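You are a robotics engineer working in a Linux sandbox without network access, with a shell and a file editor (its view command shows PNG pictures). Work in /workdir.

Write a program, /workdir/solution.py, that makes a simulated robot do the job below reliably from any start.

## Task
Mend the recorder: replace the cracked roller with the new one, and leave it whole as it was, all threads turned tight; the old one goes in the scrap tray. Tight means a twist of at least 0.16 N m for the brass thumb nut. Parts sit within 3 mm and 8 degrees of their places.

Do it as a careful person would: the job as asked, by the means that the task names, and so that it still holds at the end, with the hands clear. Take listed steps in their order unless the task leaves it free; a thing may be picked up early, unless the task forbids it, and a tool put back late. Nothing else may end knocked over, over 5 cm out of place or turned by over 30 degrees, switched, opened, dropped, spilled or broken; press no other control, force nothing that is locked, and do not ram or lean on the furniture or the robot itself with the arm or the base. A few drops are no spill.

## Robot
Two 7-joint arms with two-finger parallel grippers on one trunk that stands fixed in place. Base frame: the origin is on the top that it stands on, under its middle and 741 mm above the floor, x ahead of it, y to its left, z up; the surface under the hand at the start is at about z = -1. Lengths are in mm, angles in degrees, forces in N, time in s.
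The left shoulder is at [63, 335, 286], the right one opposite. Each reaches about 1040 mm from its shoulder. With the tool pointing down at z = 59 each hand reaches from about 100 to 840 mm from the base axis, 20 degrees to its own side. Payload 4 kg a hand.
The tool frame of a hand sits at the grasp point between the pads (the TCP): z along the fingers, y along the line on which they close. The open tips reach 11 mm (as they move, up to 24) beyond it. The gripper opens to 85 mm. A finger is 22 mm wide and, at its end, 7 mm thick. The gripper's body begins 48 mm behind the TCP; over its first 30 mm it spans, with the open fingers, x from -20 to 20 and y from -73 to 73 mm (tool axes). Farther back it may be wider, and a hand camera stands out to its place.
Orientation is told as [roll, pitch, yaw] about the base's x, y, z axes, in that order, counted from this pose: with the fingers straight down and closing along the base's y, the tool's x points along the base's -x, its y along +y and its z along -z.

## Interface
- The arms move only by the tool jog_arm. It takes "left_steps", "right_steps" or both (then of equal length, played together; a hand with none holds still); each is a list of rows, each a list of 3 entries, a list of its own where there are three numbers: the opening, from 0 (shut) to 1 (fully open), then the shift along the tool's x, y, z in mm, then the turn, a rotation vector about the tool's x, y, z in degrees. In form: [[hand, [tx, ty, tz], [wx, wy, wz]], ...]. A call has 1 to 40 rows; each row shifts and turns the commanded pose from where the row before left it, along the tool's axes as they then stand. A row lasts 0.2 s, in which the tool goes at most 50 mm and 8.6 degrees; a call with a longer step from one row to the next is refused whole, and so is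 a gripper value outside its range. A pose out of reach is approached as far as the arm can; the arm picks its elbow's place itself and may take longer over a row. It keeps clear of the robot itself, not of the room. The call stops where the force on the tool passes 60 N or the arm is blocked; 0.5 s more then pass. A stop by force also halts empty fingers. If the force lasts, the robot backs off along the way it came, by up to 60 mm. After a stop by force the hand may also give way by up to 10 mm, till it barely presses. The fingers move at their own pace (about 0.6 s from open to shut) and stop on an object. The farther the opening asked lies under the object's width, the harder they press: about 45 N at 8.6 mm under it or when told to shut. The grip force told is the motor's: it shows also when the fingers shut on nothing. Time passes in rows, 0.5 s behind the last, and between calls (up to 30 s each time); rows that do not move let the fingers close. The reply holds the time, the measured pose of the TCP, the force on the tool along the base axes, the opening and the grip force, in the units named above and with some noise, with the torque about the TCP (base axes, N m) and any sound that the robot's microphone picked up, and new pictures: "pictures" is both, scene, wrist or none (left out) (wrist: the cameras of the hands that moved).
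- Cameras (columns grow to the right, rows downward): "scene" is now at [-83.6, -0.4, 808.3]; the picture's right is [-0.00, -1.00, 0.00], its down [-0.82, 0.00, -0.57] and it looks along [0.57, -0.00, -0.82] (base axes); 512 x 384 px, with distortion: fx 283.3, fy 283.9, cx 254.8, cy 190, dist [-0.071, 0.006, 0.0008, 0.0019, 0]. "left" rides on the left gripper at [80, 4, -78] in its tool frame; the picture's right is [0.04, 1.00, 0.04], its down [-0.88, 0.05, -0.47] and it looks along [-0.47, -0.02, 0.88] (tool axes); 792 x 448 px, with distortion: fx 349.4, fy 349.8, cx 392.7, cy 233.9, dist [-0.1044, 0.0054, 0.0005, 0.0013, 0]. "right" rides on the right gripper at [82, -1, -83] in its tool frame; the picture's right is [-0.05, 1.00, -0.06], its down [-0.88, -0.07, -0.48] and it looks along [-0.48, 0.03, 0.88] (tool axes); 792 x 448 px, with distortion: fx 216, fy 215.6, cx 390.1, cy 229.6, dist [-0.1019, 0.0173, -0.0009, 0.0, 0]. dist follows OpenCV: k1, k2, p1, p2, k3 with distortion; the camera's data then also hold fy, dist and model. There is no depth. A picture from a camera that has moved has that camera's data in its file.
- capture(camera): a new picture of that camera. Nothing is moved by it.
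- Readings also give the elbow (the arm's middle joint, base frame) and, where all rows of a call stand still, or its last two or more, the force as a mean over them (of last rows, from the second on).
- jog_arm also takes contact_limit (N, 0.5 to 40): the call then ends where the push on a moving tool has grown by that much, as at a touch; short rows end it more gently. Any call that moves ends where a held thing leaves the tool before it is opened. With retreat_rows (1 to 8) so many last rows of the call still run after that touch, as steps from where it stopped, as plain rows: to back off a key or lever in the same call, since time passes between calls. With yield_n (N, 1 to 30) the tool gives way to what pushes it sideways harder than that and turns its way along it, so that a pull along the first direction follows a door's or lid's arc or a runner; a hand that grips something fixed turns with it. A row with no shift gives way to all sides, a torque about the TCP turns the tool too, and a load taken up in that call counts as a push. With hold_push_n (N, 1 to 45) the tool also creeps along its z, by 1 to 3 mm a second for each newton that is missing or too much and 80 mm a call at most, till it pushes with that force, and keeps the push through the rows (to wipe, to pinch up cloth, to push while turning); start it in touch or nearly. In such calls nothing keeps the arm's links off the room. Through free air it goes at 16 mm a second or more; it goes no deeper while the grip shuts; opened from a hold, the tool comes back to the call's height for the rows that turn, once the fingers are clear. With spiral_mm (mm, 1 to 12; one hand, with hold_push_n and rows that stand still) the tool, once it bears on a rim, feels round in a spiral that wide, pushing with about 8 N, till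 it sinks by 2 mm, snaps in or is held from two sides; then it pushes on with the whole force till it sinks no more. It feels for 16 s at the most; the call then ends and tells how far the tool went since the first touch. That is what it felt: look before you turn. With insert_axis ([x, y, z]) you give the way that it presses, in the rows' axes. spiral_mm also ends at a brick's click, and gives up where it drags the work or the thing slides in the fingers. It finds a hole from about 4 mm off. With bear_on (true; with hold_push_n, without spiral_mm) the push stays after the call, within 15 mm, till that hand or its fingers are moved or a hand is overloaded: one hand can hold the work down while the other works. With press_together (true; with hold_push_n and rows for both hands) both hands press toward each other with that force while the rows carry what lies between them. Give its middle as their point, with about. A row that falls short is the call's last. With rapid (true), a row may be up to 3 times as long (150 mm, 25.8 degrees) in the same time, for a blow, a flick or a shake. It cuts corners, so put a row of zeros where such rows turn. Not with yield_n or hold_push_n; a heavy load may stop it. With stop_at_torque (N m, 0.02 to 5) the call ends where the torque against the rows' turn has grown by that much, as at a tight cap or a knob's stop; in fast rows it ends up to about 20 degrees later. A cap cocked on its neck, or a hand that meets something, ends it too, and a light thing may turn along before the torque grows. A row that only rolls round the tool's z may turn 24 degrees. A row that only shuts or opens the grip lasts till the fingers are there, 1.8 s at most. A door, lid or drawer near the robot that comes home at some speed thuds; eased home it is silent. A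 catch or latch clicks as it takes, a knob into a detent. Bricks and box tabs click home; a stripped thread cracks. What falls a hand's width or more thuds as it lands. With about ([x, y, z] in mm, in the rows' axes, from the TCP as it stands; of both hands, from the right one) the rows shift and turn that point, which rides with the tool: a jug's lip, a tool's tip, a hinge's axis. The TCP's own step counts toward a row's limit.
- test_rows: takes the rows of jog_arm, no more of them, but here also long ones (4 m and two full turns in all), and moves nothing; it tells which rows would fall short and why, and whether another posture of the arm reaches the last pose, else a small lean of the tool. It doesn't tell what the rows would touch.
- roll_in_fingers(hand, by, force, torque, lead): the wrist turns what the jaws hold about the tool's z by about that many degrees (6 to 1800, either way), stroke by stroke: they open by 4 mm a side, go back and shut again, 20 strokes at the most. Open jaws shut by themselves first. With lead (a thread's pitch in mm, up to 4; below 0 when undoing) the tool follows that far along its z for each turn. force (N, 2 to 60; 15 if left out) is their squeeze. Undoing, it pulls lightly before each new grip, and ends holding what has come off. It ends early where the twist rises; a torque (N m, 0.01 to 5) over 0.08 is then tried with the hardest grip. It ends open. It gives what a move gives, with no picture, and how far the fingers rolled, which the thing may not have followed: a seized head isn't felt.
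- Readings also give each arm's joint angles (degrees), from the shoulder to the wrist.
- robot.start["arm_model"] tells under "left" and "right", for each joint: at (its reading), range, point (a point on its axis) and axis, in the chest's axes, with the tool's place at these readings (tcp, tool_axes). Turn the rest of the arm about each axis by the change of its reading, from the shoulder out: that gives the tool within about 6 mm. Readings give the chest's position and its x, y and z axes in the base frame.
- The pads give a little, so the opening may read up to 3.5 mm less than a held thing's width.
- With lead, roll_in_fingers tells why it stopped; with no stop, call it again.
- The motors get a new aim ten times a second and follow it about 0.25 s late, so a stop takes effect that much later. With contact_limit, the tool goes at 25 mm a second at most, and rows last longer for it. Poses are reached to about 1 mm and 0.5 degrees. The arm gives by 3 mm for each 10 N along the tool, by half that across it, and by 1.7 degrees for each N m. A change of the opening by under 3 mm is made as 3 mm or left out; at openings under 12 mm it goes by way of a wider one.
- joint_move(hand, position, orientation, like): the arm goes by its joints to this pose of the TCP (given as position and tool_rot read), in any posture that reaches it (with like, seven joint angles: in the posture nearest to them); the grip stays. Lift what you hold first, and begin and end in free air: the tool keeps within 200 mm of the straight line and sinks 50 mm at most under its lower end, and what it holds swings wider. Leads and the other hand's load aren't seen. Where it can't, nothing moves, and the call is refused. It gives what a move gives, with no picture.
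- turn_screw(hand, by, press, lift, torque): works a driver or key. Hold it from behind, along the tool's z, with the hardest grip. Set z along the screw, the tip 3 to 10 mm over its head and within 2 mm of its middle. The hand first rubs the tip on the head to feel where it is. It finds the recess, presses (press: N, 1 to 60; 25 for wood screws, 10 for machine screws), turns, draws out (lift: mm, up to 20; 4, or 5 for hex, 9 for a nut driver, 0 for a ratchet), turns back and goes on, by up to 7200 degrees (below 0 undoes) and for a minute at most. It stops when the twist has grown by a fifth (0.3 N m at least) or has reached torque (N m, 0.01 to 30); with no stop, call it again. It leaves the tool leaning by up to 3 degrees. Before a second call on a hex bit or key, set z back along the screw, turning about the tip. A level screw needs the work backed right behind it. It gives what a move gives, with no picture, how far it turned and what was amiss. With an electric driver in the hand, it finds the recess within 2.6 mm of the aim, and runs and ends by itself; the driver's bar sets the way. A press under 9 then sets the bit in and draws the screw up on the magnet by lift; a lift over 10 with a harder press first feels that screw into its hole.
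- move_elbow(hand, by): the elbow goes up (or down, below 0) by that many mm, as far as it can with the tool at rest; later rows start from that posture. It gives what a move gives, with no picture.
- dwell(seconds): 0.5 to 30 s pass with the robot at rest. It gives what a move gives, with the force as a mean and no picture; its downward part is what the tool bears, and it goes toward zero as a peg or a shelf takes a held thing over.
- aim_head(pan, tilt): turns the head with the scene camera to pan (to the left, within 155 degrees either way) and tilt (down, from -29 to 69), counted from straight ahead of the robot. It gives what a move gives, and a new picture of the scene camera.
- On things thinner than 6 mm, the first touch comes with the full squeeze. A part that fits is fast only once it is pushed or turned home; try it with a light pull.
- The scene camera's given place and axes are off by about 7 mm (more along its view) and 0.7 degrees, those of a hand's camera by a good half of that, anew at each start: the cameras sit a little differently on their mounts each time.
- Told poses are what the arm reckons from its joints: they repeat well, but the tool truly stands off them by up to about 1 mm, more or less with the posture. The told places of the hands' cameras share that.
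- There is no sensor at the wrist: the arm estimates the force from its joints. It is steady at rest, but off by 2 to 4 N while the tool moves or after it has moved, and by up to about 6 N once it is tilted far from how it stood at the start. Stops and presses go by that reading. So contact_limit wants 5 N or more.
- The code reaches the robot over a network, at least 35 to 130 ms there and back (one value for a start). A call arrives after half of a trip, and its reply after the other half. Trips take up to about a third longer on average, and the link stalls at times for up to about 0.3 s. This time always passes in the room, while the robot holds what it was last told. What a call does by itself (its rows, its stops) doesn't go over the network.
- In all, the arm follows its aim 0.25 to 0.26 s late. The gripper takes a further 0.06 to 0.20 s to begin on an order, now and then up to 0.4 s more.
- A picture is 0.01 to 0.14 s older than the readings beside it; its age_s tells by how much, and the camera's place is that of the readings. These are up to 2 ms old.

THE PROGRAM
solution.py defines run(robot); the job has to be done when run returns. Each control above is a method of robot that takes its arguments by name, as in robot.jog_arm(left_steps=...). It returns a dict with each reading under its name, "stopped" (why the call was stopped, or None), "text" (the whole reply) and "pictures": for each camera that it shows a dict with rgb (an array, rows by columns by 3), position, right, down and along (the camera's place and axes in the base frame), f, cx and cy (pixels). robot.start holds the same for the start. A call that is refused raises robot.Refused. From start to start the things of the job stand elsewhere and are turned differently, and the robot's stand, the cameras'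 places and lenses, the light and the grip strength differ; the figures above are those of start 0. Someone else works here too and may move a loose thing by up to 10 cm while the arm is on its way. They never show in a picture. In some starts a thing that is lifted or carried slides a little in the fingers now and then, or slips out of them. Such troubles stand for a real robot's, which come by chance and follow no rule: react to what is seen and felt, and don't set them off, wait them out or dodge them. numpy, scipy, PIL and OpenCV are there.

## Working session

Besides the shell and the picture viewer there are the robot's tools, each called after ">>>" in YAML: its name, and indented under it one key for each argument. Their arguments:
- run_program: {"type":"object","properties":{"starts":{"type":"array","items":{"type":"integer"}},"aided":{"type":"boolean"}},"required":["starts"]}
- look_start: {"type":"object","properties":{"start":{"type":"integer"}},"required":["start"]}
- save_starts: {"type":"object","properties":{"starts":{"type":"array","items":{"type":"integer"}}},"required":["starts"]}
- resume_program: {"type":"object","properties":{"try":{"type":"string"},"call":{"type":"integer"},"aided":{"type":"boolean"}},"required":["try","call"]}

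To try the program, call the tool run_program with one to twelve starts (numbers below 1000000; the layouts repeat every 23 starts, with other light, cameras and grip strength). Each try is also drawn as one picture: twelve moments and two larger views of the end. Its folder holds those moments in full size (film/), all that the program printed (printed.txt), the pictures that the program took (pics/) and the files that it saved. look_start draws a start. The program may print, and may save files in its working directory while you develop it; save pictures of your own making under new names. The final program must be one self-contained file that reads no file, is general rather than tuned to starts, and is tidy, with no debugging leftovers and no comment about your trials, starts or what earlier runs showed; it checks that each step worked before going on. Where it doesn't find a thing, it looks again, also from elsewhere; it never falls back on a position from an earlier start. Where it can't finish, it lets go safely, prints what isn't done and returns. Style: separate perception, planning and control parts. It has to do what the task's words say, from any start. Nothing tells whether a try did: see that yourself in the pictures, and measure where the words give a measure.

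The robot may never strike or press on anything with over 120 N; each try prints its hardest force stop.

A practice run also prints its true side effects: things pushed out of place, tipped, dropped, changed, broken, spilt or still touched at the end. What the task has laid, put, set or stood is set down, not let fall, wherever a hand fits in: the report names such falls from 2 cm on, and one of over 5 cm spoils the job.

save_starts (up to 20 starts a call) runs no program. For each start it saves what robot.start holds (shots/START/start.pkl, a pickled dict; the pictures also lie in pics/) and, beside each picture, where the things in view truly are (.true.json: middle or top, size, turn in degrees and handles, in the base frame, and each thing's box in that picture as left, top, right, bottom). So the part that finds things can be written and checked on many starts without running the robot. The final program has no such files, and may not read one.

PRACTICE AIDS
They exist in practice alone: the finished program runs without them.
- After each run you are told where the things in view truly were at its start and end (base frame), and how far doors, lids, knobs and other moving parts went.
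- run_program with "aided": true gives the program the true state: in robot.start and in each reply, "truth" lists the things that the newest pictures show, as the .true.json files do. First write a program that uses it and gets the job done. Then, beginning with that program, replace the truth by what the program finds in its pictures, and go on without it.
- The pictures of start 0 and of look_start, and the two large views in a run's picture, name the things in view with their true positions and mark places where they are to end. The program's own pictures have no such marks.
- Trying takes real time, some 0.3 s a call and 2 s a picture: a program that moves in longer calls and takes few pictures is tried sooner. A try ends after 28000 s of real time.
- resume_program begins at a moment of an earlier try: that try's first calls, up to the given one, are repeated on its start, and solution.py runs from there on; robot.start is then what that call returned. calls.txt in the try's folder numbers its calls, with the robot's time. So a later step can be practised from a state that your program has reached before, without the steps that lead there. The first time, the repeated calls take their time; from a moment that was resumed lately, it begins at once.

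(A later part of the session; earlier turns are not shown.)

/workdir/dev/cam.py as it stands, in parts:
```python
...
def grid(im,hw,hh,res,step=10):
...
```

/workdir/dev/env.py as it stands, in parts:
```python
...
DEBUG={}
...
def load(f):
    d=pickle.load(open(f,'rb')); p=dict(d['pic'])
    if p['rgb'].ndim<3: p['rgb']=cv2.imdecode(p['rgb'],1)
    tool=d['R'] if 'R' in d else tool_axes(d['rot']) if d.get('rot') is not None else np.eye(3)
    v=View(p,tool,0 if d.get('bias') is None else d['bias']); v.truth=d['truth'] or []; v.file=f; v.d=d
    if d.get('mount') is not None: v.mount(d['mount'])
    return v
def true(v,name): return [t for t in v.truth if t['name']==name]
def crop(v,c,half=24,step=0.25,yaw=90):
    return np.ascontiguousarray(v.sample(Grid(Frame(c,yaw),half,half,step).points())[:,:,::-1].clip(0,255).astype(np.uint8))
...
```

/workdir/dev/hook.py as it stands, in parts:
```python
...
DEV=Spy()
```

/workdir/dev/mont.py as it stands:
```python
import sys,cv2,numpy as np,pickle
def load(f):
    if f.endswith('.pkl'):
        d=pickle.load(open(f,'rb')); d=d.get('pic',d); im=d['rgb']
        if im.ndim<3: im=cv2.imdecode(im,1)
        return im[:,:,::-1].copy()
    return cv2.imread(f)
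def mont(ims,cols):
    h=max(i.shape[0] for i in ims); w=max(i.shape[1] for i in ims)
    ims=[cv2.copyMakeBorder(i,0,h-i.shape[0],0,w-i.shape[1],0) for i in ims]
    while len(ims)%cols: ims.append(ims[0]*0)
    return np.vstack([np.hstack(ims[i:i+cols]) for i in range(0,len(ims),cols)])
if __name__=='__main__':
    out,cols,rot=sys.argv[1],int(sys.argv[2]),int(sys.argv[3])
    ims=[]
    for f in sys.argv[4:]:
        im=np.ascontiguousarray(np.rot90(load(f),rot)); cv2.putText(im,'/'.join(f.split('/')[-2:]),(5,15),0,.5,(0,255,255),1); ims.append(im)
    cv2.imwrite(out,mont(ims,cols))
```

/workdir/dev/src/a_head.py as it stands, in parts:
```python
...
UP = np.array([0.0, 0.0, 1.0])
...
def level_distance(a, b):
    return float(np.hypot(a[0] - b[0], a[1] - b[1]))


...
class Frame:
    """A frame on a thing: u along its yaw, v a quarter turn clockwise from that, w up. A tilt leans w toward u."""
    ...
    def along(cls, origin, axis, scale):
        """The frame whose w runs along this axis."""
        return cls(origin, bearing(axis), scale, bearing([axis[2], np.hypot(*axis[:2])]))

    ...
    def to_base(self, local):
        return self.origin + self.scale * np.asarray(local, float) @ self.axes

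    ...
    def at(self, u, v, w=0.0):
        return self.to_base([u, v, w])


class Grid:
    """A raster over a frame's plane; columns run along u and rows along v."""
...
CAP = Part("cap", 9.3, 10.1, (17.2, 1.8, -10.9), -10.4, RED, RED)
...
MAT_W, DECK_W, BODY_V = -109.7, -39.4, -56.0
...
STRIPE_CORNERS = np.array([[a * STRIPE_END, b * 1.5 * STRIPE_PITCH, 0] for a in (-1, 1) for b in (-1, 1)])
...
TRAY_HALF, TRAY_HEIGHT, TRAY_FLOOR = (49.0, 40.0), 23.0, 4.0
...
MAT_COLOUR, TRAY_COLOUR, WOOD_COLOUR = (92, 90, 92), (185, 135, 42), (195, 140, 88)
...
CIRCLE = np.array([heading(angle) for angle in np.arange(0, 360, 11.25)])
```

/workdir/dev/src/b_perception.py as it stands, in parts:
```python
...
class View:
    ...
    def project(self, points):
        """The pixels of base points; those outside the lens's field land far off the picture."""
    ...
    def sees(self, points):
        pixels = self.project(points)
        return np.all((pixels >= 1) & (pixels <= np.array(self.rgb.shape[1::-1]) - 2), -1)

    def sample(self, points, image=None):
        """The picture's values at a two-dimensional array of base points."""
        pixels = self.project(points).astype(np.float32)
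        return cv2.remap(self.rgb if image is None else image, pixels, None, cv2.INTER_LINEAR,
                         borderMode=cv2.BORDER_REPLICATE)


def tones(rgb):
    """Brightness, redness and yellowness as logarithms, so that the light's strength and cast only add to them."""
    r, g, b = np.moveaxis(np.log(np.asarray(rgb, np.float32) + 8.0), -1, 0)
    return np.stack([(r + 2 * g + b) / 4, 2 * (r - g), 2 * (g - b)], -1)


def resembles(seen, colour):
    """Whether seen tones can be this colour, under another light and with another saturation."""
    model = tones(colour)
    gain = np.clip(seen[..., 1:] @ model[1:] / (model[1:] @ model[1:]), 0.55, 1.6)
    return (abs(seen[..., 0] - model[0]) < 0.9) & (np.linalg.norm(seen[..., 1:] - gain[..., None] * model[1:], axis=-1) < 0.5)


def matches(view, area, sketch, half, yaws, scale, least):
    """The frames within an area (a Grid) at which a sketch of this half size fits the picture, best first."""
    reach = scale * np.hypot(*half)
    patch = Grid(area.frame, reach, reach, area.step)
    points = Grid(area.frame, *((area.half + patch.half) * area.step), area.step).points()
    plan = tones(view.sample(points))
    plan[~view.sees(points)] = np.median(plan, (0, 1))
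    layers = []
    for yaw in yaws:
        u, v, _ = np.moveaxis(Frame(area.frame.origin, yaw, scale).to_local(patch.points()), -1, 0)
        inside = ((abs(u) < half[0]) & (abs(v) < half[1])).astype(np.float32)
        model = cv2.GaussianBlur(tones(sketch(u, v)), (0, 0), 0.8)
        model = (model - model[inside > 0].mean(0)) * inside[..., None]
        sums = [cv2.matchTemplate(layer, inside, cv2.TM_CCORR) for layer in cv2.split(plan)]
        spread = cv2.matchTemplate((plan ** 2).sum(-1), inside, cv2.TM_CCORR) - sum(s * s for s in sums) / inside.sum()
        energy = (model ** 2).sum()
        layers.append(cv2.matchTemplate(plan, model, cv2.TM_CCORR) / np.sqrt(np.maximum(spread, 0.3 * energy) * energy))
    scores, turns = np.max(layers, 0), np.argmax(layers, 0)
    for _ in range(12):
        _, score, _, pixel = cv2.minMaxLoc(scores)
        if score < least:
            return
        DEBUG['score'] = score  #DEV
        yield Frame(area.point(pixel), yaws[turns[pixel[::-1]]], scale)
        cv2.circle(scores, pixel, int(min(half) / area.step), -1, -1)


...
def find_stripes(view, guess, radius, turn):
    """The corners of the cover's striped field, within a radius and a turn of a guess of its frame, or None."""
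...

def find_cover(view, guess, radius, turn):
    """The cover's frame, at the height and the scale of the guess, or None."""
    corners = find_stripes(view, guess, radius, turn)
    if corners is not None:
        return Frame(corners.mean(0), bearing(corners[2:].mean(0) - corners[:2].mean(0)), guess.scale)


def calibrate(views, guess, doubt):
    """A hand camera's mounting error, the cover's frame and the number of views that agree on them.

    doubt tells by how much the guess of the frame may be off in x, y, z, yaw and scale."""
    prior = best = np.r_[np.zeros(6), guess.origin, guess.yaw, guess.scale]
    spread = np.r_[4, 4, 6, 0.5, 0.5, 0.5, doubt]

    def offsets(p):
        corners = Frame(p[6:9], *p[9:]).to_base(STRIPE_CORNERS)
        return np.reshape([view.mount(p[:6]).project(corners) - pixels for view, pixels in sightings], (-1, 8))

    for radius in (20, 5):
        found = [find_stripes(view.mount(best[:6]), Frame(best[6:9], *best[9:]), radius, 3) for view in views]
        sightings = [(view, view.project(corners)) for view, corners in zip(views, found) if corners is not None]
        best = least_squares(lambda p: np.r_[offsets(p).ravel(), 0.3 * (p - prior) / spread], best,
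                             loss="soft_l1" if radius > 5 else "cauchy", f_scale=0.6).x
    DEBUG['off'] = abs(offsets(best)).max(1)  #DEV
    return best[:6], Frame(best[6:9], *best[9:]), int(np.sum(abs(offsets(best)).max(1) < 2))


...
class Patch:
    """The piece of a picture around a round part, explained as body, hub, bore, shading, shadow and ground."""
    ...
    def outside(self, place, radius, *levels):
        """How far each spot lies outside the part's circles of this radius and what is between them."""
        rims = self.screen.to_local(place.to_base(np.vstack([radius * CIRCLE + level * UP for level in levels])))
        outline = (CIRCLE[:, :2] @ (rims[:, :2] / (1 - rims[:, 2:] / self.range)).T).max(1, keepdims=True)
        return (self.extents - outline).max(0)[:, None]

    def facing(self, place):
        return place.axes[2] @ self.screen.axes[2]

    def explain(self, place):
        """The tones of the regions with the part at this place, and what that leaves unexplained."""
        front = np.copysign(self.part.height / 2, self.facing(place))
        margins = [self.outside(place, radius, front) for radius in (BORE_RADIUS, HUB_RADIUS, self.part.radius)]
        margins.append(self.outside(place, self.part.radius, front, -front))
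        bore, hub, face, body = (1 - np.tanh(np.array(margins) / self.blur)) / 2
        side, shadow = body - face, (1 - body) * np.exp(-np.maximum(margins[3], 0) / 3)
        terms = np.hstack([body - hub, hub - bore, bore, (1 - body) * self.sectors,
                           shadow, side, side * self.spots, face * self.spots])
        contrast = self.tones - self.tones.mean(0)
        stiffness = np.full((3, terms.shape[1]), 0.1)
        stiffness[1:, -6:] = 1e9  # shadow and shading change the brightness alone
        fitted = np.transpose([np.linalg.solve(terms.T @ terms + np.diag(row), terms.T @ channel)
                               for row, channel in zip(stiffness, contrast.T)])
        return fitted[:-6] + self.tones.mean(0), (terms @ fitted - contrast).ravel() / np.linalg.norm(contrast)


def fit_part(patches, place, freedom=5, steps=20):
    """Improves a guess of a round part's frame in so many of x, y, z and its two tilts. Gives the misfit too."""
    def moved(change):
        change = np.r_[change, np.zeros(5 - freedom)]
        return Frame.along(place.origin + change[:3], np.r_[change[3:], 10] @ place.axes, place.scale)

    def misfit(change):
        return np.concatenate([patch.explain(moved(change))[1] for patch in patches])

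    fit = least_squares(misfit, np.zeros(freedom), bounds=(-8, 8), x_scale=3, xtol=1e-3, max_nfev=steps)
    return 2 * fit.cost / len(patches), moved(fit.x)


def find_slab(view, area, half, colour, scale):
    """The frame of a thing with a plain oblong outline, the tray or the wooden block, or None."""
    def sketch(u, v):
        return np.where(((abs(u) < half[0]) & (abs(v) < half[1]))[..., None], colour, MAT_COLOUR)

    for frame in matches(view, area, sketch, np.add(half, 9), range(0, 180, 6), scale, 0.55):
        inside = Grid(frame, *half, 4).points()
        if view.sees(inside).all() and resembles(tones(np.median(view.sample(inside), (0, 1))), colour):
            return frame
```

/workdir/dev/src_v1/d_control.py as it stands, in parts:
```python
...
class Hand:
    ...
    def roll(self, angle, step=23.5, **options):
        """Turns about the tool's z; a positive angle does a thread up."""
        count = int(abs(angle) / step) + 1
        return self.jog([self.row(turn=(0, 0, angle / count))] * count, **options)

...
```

View /workdir/tmp/m.png

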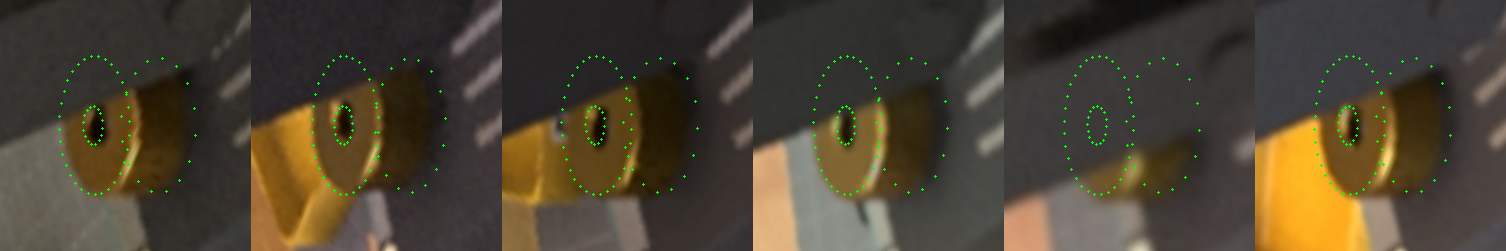

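```bash
cd /workdir && python - <<'E'
p='dev/src/b_perception.py'; s=open(p).read()
s=s.replace("margins.append(self.outside(place, self.part.radius, front, -front))","margins.append(self.outside(place, self.part.radius, front, -0.8 * front))  # the far edge is chamfered")
a=s.index('def fit_part(')
s=s[:a].rstrip('\n')+'''

    def shows_bore(self, place):
        _, hub, bore, *_ = self.explain(place)[0]
        return bore[0] < hub[0] - 0.25

    def shows_part(self, place):
        (body, hub, _, *ground), rest = self.explain(place)
        usual = tones(self.part.hub_colour) - tones(self.part.colour)
        outline = np.mean(np.linalg.norm(ground - body, axis=1) > 0.15)
        face_fits = deviation(hub - body, usual) < 0.9 and (self.part is CAP or self.shows_bore(place))
        DEBUG.setdefault('part', []).append(np.r_[body - tones(self.part.colour), deviation(body[1:], tones(self.part.colour)[1:]), deviation(hub - body, usual), rest @ rest, outline, _[0] - hub[0], self.facing(place)])  #DEV
        return (self.whole and rest @ rest < 0.3 and outline > 0.65 and resembles(body, self.part.colour)
                and (face_fits or abs(self.facing(place)) < 0.6))


'''+s[a:]
a=s.index('def find_slab(')
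s=s[:a]+'''def measure_part(views, part, guess):
    """The frame of a round part that lies, any way up, within a few mm of a guess, or None."""
    def refine(place, freedom):
        return fit_part([Patch(view, part, place) for view in views], place, freedom)

    coarse = [Patch(view, part, guess, slack=1.2) for view in views]
    _, guess = fit_part(coarse, guess, 3, 10)
    starts = [Frame.along(guess.origin, axis, guess.scale) for axis in (*CIRCLE[:16:4], *(CIRCLE[::8] + UP))]
    upright_misfit, upright = refine(guess, 3)
    misfit, place = refine(min((fit_part(coarse, start, steps=6) for start in starts), key=lambda fit: fit[0])[1], 5)
    if abs(place.axes[2, 2]) > 0.93 or misfit > 0.9 * upright_misfit:
        place = upright
    patches = [Patch(view, part, place) for view in views]
    DEBUG['part'] = []; DEBUG['place'] = place; [patch.shows_part(place) for patch in patches]; DEBUG['parts'] = np.array(DEBUG['part'])  #DEV
    if not all(patch.shows_part(place) for patch in patches):
        return None
    sense = place.axes[2, 2]
    if part is CAP:  # it alone has a top and an underside
        patch = max(patches, key=lambda each: abs(each.facing(place)))
        sense = patch.facing(place) * (-1 if patch.shows_bore(place) else 1)
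    return Frame.along(place.origin, np.copysign(1, sense) * place.axes[2], place.scale)


def blobs(view, part, grid):
    """How much each point of a grid stands out from its surroundings, in the size and the colours of a part."""
    def ring(image, share):
        offsets = np.round(share * part.radius * CIRCLE[::4, :2] / grid.step).astype(int)
        return np.array([np.roll(image, offset, (0, 1)) for offset in offsets])

    plan = cv2.GaussianBlur(tones(view.sample(grid.points())), (0, 0), 0.5)
    alike = (resembles(plan, part.colour) | resembles(plan, part.hub_colour)) & view.sees(grid.points())
    contrasts = np.sort(np.linalg.norm(ring(plan, 0.6)[:, None] - ring(plan, 1.6), axis=-1), axis=1)
    return np.mean(np.tanh(2 * contrasts[:, 1]) * ring(alike, 0.6), axis=0)


def find_part(views, part, levels, possible):
    """The frame of a round part, or None. levels are Grids, one above the other; possible tells where it can lie."""
    points = np.array([grid.points() for grid in levels])
    scores = np.array([np.min([blobs(view, part, grid) for view in views], axis=0) for grid in levels]) * possible(points)
    DEBUG['tried'] = []  #DEV
    for _ in range(8):
        peak = np.unravel_index(scores.argmax(), scores.shape)
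        if scores[peak] < 0.1:
            break
        place = measure_part(views, part, Frame(points[peak], scale=levels[0].frame.scale))
        DEBUG['tried'].append((scores[peak], points[peak], DEBUG['place'], DEBUG['parts'], bool(place)))  #DEV
        if place and possible(place.origin):
            return place
        scores[np.linalg.norm((points - points[peak]) * [1, 1, 0.5], axis=-1) < part.radius] = 0
    return None


'''+s[a:]
a=s.index('def resembles('); b=s.index('def matches(')
s=s[:a]+'''def deviation(seen, usual):
    """How far seen tones lie from a somewhat weaker or stronger copy of the usual ones."""
    gain = np.clip(seen @ usual / (usual @ usual + 1e-6), 0.55, 1.7)
    return np.linalg.norm(seen - gain[..., None] * usual, axis=-1)


def resembles(seen, colour):
    """Whether seen tones can be this colour, under another light and with another saturation."""
    usual = tones(colour)
    return (abs(seen[..., 0] - usual[0]) < 1.0) & (deviation(seen[..., 1:], usual[1:]) < 0.65)


'''+s[b:]
a=s.index('def find_cover('); b=s.index('def calibrate(')
s=s[:a]+'''def find_cover(views, guess, radius, turn):
    """The frame of the cover's top, within a radius and a turn of a guess, or None."""
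    found = [find_stripes(view, guess, radius, turn) for view in views]
    if any(corners is None for corners in found):
        return None

    def frame(p):
        return Frame(p[:3], p[3], guess.scale, p[4])

    def offsets(p):
        return np.ravel([view.project(frame(p).to_base(STRIPE_CORNERS)) - view.project(corners)
                         for view, corners in zip(views, found)])

    fit = least_squares(offsets, np.r_[found[0].mean(0), guess.yaw, 0])
    return frame(fit.x) if abs(fit.fun).max() < 4 else None


'''+s[b:]
open(p,'w').write(s)
E
cat > tmp/u3.py <<'E'
exec(open('/workdir/dev/env.py').read())
def sketch(u, v):
    return np.where(((abs(u) < TRAY_HALF[0]) & (abs(v) < TRAY_HALF[1]))[..., None], TRAY_COLOUR, MAT_COLOUR)
ims=[];rows=[]
for f in sorted(glob.glob('runs/03*/v*.pkl')):
    d=pickle.load(open(f,'rb'))
    if 'survey' not in d['where']: continue
    v=load(f); F=Frame(*d['state']['recorder']); mz=F.at(0,0,MAT_W)[2]
    c=v.position+v.axes[2]*(mz+20-v.position[2])/v.axes[2,2]; t=true(v,'scrap tray')
    for fr in matches(v,Grid(Frame(c),170,170,2),sketch,np.add(TRAY_HALF,9),range(0,180,6),1,0.4):
        ins=Grid(fr,*TRAY_HALF,4).points()
        if not v.sees(ins).all(): continue
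        T=tones(np.median(v.sample(ins),(0,1)))
        if not resembles(T,TRAY_COLOUR): continue
        e=level_distance(t[0]['centre'],fr.origin) if t else 999
        ring=CIRCLE/abs(CIRCLE).max(1,keepdims=True)
        prof=tones(v.sample(fr.to_base([ring*[TRAY_HALF[0]+k,TRAY_HALF[1]+k,0] for k in np.arange(-10,12,1.5)])))
        edge=np.linalg.norm(prof[3:]-prof[:-3],axis=-1).max(0)
        rows.append((e,DEBUG['score'],np.percentile(edge,15),*(T-tones(TRAY_COLOUR)),f[9:]))
        if e>25 and (DEBUG['score']>.5 or rows[-1][2]>.2) or e<25 and (rows[-1][2]<.4 or e>8 or DEBUG['score']<.6): print(np.array(rows[-1][:-1]),f[9:]); ims.append(crop(v,fr.origin,70,1,fr.yaw))
R=np.array([r[:-1] for r in rows]); print(len(R),(R[:,0]<25).sum()); print(np.percentile(R[R[:,0]<25],[0,10,50,90,100],axis=0))
cv2.imwrite('tmp/m.png',mont(ims,11))
E
cp dev/src/e_job.py tmp/e_job_old.py; python tmp/u3.py
```

```text
[497.36   0.55   0.08  -0.11  -0.11  -1.11] start0/v0031_left.pkl
[246.61   0.58   0.41  -0.33  -0.33  -1.36] start0/v0298_right.pkl
[166.69   0.5    0.12  -0.11  -0.32  -1.36] start0/v0298_right.pkl
[211.54   0.42   0.22   0.05  -0.1   -0.99] start0/v0298_right.pkl
[280.77   0.56   0.14   0.06   0.05  -0.75] start1/v0050_right.pkl
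[280.88   0.56   0.14  -0.03   0.05  -0.71] start1/v0051_right.pkl
[270.16   0.55   0.2    0.3    0.08  -1.1 ] start1/v0308_left.pkl
[122.01   0.5    0.09  -0.16   0.07  -1.03] start11/v0055_right.pkl
[230.71   0.63   0.48  -0.36   0.12  -1.02] start11/v0296_right.pkl
[148.85   0.62   0.59  -0.18   0.08  -1.02] start11/v0296_right.pkl
[569.35   0.65   0.18  -0.08  -0.05  -0.31] start13/v0034_left.pkl
[613.03   0.6    0.12  -0.09  -0.08  -0.36] start13/v0034_left.pkl
[708.99   0.52   0.15  -0.08  -0.08  -0.47] start13/v0034_left.pkl
[691.87   0.52   0.11   0.02  -0.1   -0.33] start13/v0034_left.pkl
[269.48   0.61   0.11  -0.2    0.01  -0.63] start13/v0053_right.pkl
[ 3.51  0.55  1.23 -0.03  0.07 -0.59] start13/v0053_right.pkl
[269.55   0.61   0.11  -0.21   0.01  -0.62] start13/v0054_right.pkl
[ 3.44  0.55  1.17 -0.03  0.08 -0.58] start13/v0054_right.pkl
[357.5    0.66   0.11  -0.04  -0.01  -0.74] start13/v0300_right.pkl
[433.47   0.57   0.41  -0.32   0.04  -0.66] start13/v0300_right.pkl
[289.92   0.54   0.09   0.02  -0.03  -0.75] start13/v0300_right.pkl
[326.92   0.52   0.07  -0.01  -0.02  -0.77] start13/v0300_right.pkl
[305.75   0.51   0.12  -0.18   0.04  -0.5 ] start13/v0300_right.pkl
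[278.34   0.49   0.31   0.18  -0.07  -0.71] start15/v0072_right.pkl
[214.47   0.51   0.07   0.13  -0.17  -1.21] start19/v0047_right.pkl
[214.45   0.53   0.07   0.1   -0.18  -1.21] start19/v0048_right.pkl
[ 1.41  0.59  0.91  0.15 -0.02 -1.14] start19/v0309_right.pkl
[230.67   0.53   0.06   0.16  -0.17  -1.17] start19/v0309_right.pkl
[216.29   0.41   0.21   0.18  -0.05  -0.89] start21/v0298_right.pkl
[245.27   0.56   0.31  -0.13   0.02  -0.62] start6/v0295_right.pkl
[17.75  0.72  1.36 -0.22  0.01  0.05] start7/v0351_right.pkl
[14.93  0.76  1.55 -0.27  0.03  0.13] start7/v0361_right.pkl
[12.04  0.76  1.6  -0.29  0.02  0.21] start7/v0371_right.pkl
[16.34  0.73  1.29 -0.28  0.02  0.05] start7/v0381_right.pkl
[12.26  0.77  1.6  -0.22  0.02  0.2 ] start7/v0391_right.pkl
[14.04  0.76  1.56 -0.19  0.02  0.13] start7/v0401_right.pkl
[14.11  0.76  1.55 -0.28  0.03  0.16] start7/v0411_right.pkl
[16.06  0.74  1.49 -0.27  0.02  0.09] start7/v0421_right.pkl
[15.09  0.75  1.48 -0.22  0.01  0.12] start7/v0431_right.pkl
[198.25   0.5    0.11  -0.01   0.17  -0.99] start25/v0056_right.pkl
[ 2.07  0.58  1.41  0.18  0.12 -0.64] start32/v0053_right.pkl
[ 1.11  0.59  1.5   0.32 -0.14 -0.11] start32/v0336_left.pkl
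[164.24   0.52   0.07  -0.14  -0.16  -0.69] start41/v0044_right.pkl
135 55
[[ 0.32  0.55  0.77 -0.33 -0.25 -1.14]
 [ 0.96  0.62  0.95 -0.27 -0.22 -0.82]
 [ 1.7   0.77  1.32 -0.05 -0.03 -0.03]
 [14.08  0.9   1.63  0.21  0.07  0.36]
 [17.75  0.94  2.99  0.44  0.13  0.68]]
```

View /workdir/tmp/m.png

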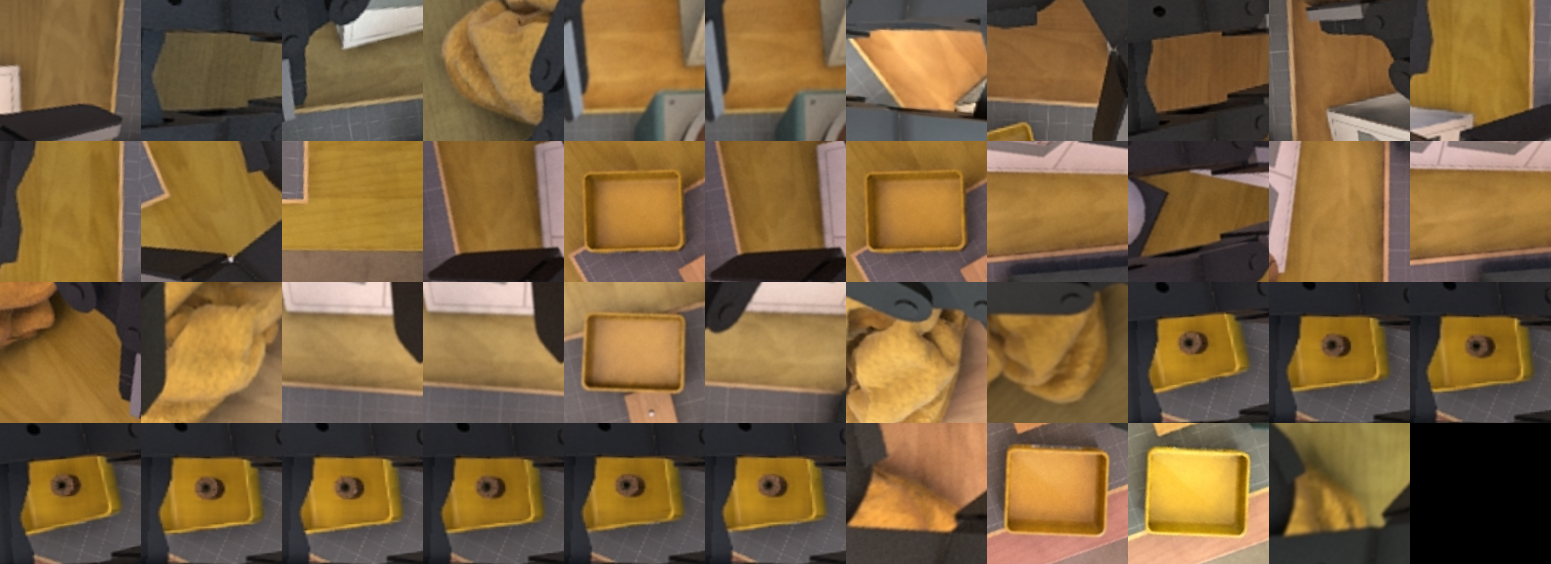

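```bash
cd /workdir && ls dev dev/src dev/src_v1 && wc -l dev/src/*.py dev/hook.py && cat dev/src/a_head.py
```

```text
dev:
build.py
cam.py
cap2.py
env.py
exp_drop.py
hook.py
hook_v1.py
lib0.py
mont.py
notes.sh
ov.py
ov2.py
src
src_v1
statics.py

dev/src:
a_head.py
b_perception.py
c_planning.py
d_control.py
e_job.py

dev/src_v1:
a_head.py
b_perception.py
c_planning.py
d_control.py
e_job.py
  122 dev/src/a_head.py
  340 dev/src/b_perception.py
  199 dev/src/c_planning.py
  152 dev/src/d_control.py
  506 dev/src/e_job.py
   72 dev/hook.py
 1391 total
from typing import NamedTuple

import cv2
import numpy as np
from scipy.optimize import least_squares
from scipy.spatial.transform import Rotation

UP = np.array([0.0, 0.0, 1.0])


def heading(angle):
    """The level unit vector at this angle from the base's x."""
    return np.array([np.cos(np.radians(angle)), np.sin(np.radians(angle)), 0.0])


def bearing(vector):
    return np.degrees(np.arctan2(vector[1], vector[0]))


def wrap(angle):
    return (angle + 180.0) % 360.0 - 180.0


def at_height(point, z):
    return np.array([point[0], point[1], z], float)


def level_distance(a, b):
    return float(np.hypot(a[0] - b[0], a[1] - b[1]))


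def tool_axes(attitude):
    """The tool's axes, as columns, at this [roll, pitch, yaw]."""
    return Rotation.from_euler("xyz", attitude, degrees=True).as_matrix() @ np.diag([-1.0, 1.0, -1.0])


class Frame:
    """A frame on a thing: u along its yaw, v a quarter turn clockwise from that, w up. A tilt leans w toward u."""

    def __init__(self, origin, yaw=90.0, scale=1.0, tilt=0.0):
        self.origin, self.yaw, self.scale, self.tilt = np.array(origin, float), float(yaw), float(scale), float(tilt)
        cos, sin, _ = heading(tilt)
        self.axes = np.array([cos * heading(yaw) - sin * UP, heading(yaw - 90), sin * heading(yaw) + cos * UP])

    @classmethod
    def along(cls, origin, axis, scale):
        """The frame whose w runs along this axis."""
        return cls(origin, bearing(axis), scale, bearing([axis[2], np.hypot(*axis[:2])]))

    def moved_to(self, origin):
        return Frame(origin, self.yaw, self.scale, self.tilt)

    def to_base(self, local):
        return self.origin + self.scale * np.asarray(local, float) @ self.axes

    def to_local(self, point):
        return (np.asarray(point, float) - self.origin) @ self.axes.T / self.scale

    def at(self, u, v, w=0.0):
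        return self.to_base([u, v, w])


class Grid:
    """A raster over a frame's plane; columns run along u and rows along v."""

    def __init__(self, frame, half_u, half_v, step):
        self.frame, self.step = frame, step
        self.half = np.round(np.array([half_u, half_v]) / step).astype(int)
        self.u, self.v = np.meshgrid(*(step * np.arange(-n, n + 1.0) for n in self.half))

    def points(self):
        return self.frame.to_base(np.dstack([self.u, self.v, np.zeros_like(self.u)]))

    def point(self, pixel):
        return self.frame.at(*((np.asarray(pixel, float) - self.half) * self.step))

    def pixels(self, points):
        return self.frame.to_local(points)[..., :2] / self.step + self.half


class Part(NamedTuple):
    """A part of the recorder. Measures are in mm at scale 1, places in the recorder's frame."""
    name: str
    radius: float
    height: float
    seat: tuple  # its middle when it is fitted
    post: float  # the top of the spindle or stud that it goes on
    colour: tuple = None
    hub_colour: tuple = None
    stretch: float = 0.0  # by how much each end lies beyond the radius

    def half_height(self, tilt):
        cos, sin, _ = abs(heading(tilt))
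        return cos * self.height / 2 + sin * self.radius


# The recorder's frame lies in the middle of the cover's top: u toward the keys, v away from the reels.
BRASS, RED, WHITE = (150, 108, 32), (165, 42, 38), (200, 192, 183)
LEFT_NUT = Part("left nut", 10.9, 12.0, (52.4, 0.0, 6.2), 9.3, BRASS, BRASS)
RIGHT_NUT = LEFT_NUT._replace(name="right nut", seat=(-52.4, 0.0, 6.2))
COVER = Part("cover", 22.5, 39.4, (0.0, 0.0, -19.7), 9.3, stretch=47.0)
CAP = Part("cap", 9.3, 10.1, (17.2, 1.8, -10.9), -10.4, RED, RED)
SPACER = Part("spacer", 7.3, 7.5, (17.2, 1.8, -19.8), -10.4, WHITE, WHITE)
OLD_ROLLER = Part("cracked roller", 11.2, 11.2, (17.2, 1.8, -29.1), -10.4, (140, 92, 62), (88, 72, 48))
NEW_ROLLER = OLD_ROLLER._replace(name="new roller", colour=(43, 38, 38), hub_colour=(160, 120, 62))
NUTS = (LEFT_NUT, RIGHT_NUT)
HUB_RADIUS, BORE_RADIUS = 5.7, 3.0
THREAD_PITCH, THREAD_LENGTH = 1.0, 5.0

USUAL_SCALE = 1.025
MAT_W, DECK_W, BODY_V = -109.7, -39.4, -56.0
STRIPE_END, STRIPE_PITCH = 35.75, 7.5
STRIPE_CORNERS = np.array([[a * STRIPE_END, b * 1.5 * STRIPE_PITCH, 0] for a in (-1, 1) for b in (-1, 1)])
DECK_MARKS = np.array([[-111.0, 15.0, -37.0], [111.0, 15.0, -32.0]])  # the meter and the keys
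TRAY_HALF, TRAY_HEIGHT, TRAY_FLOOR = (49.0, 40.0), 23.0, 4.0
BLOCK_HALF, BLOCK_HEIGHT, PIN_HEIGHT = (22.5, 22.5), 6.0, 14.0
MAT_COLOUR, TRAY_COLOUR, WOOD_COLOUR = (92, 90, 92), (185, 135, 42), (195, 140, 88)

FULL_OPENING = 85.0
CIRCLE = np.array([heading(angle) for angle in np.arange(0, 360, 11.25)])
```

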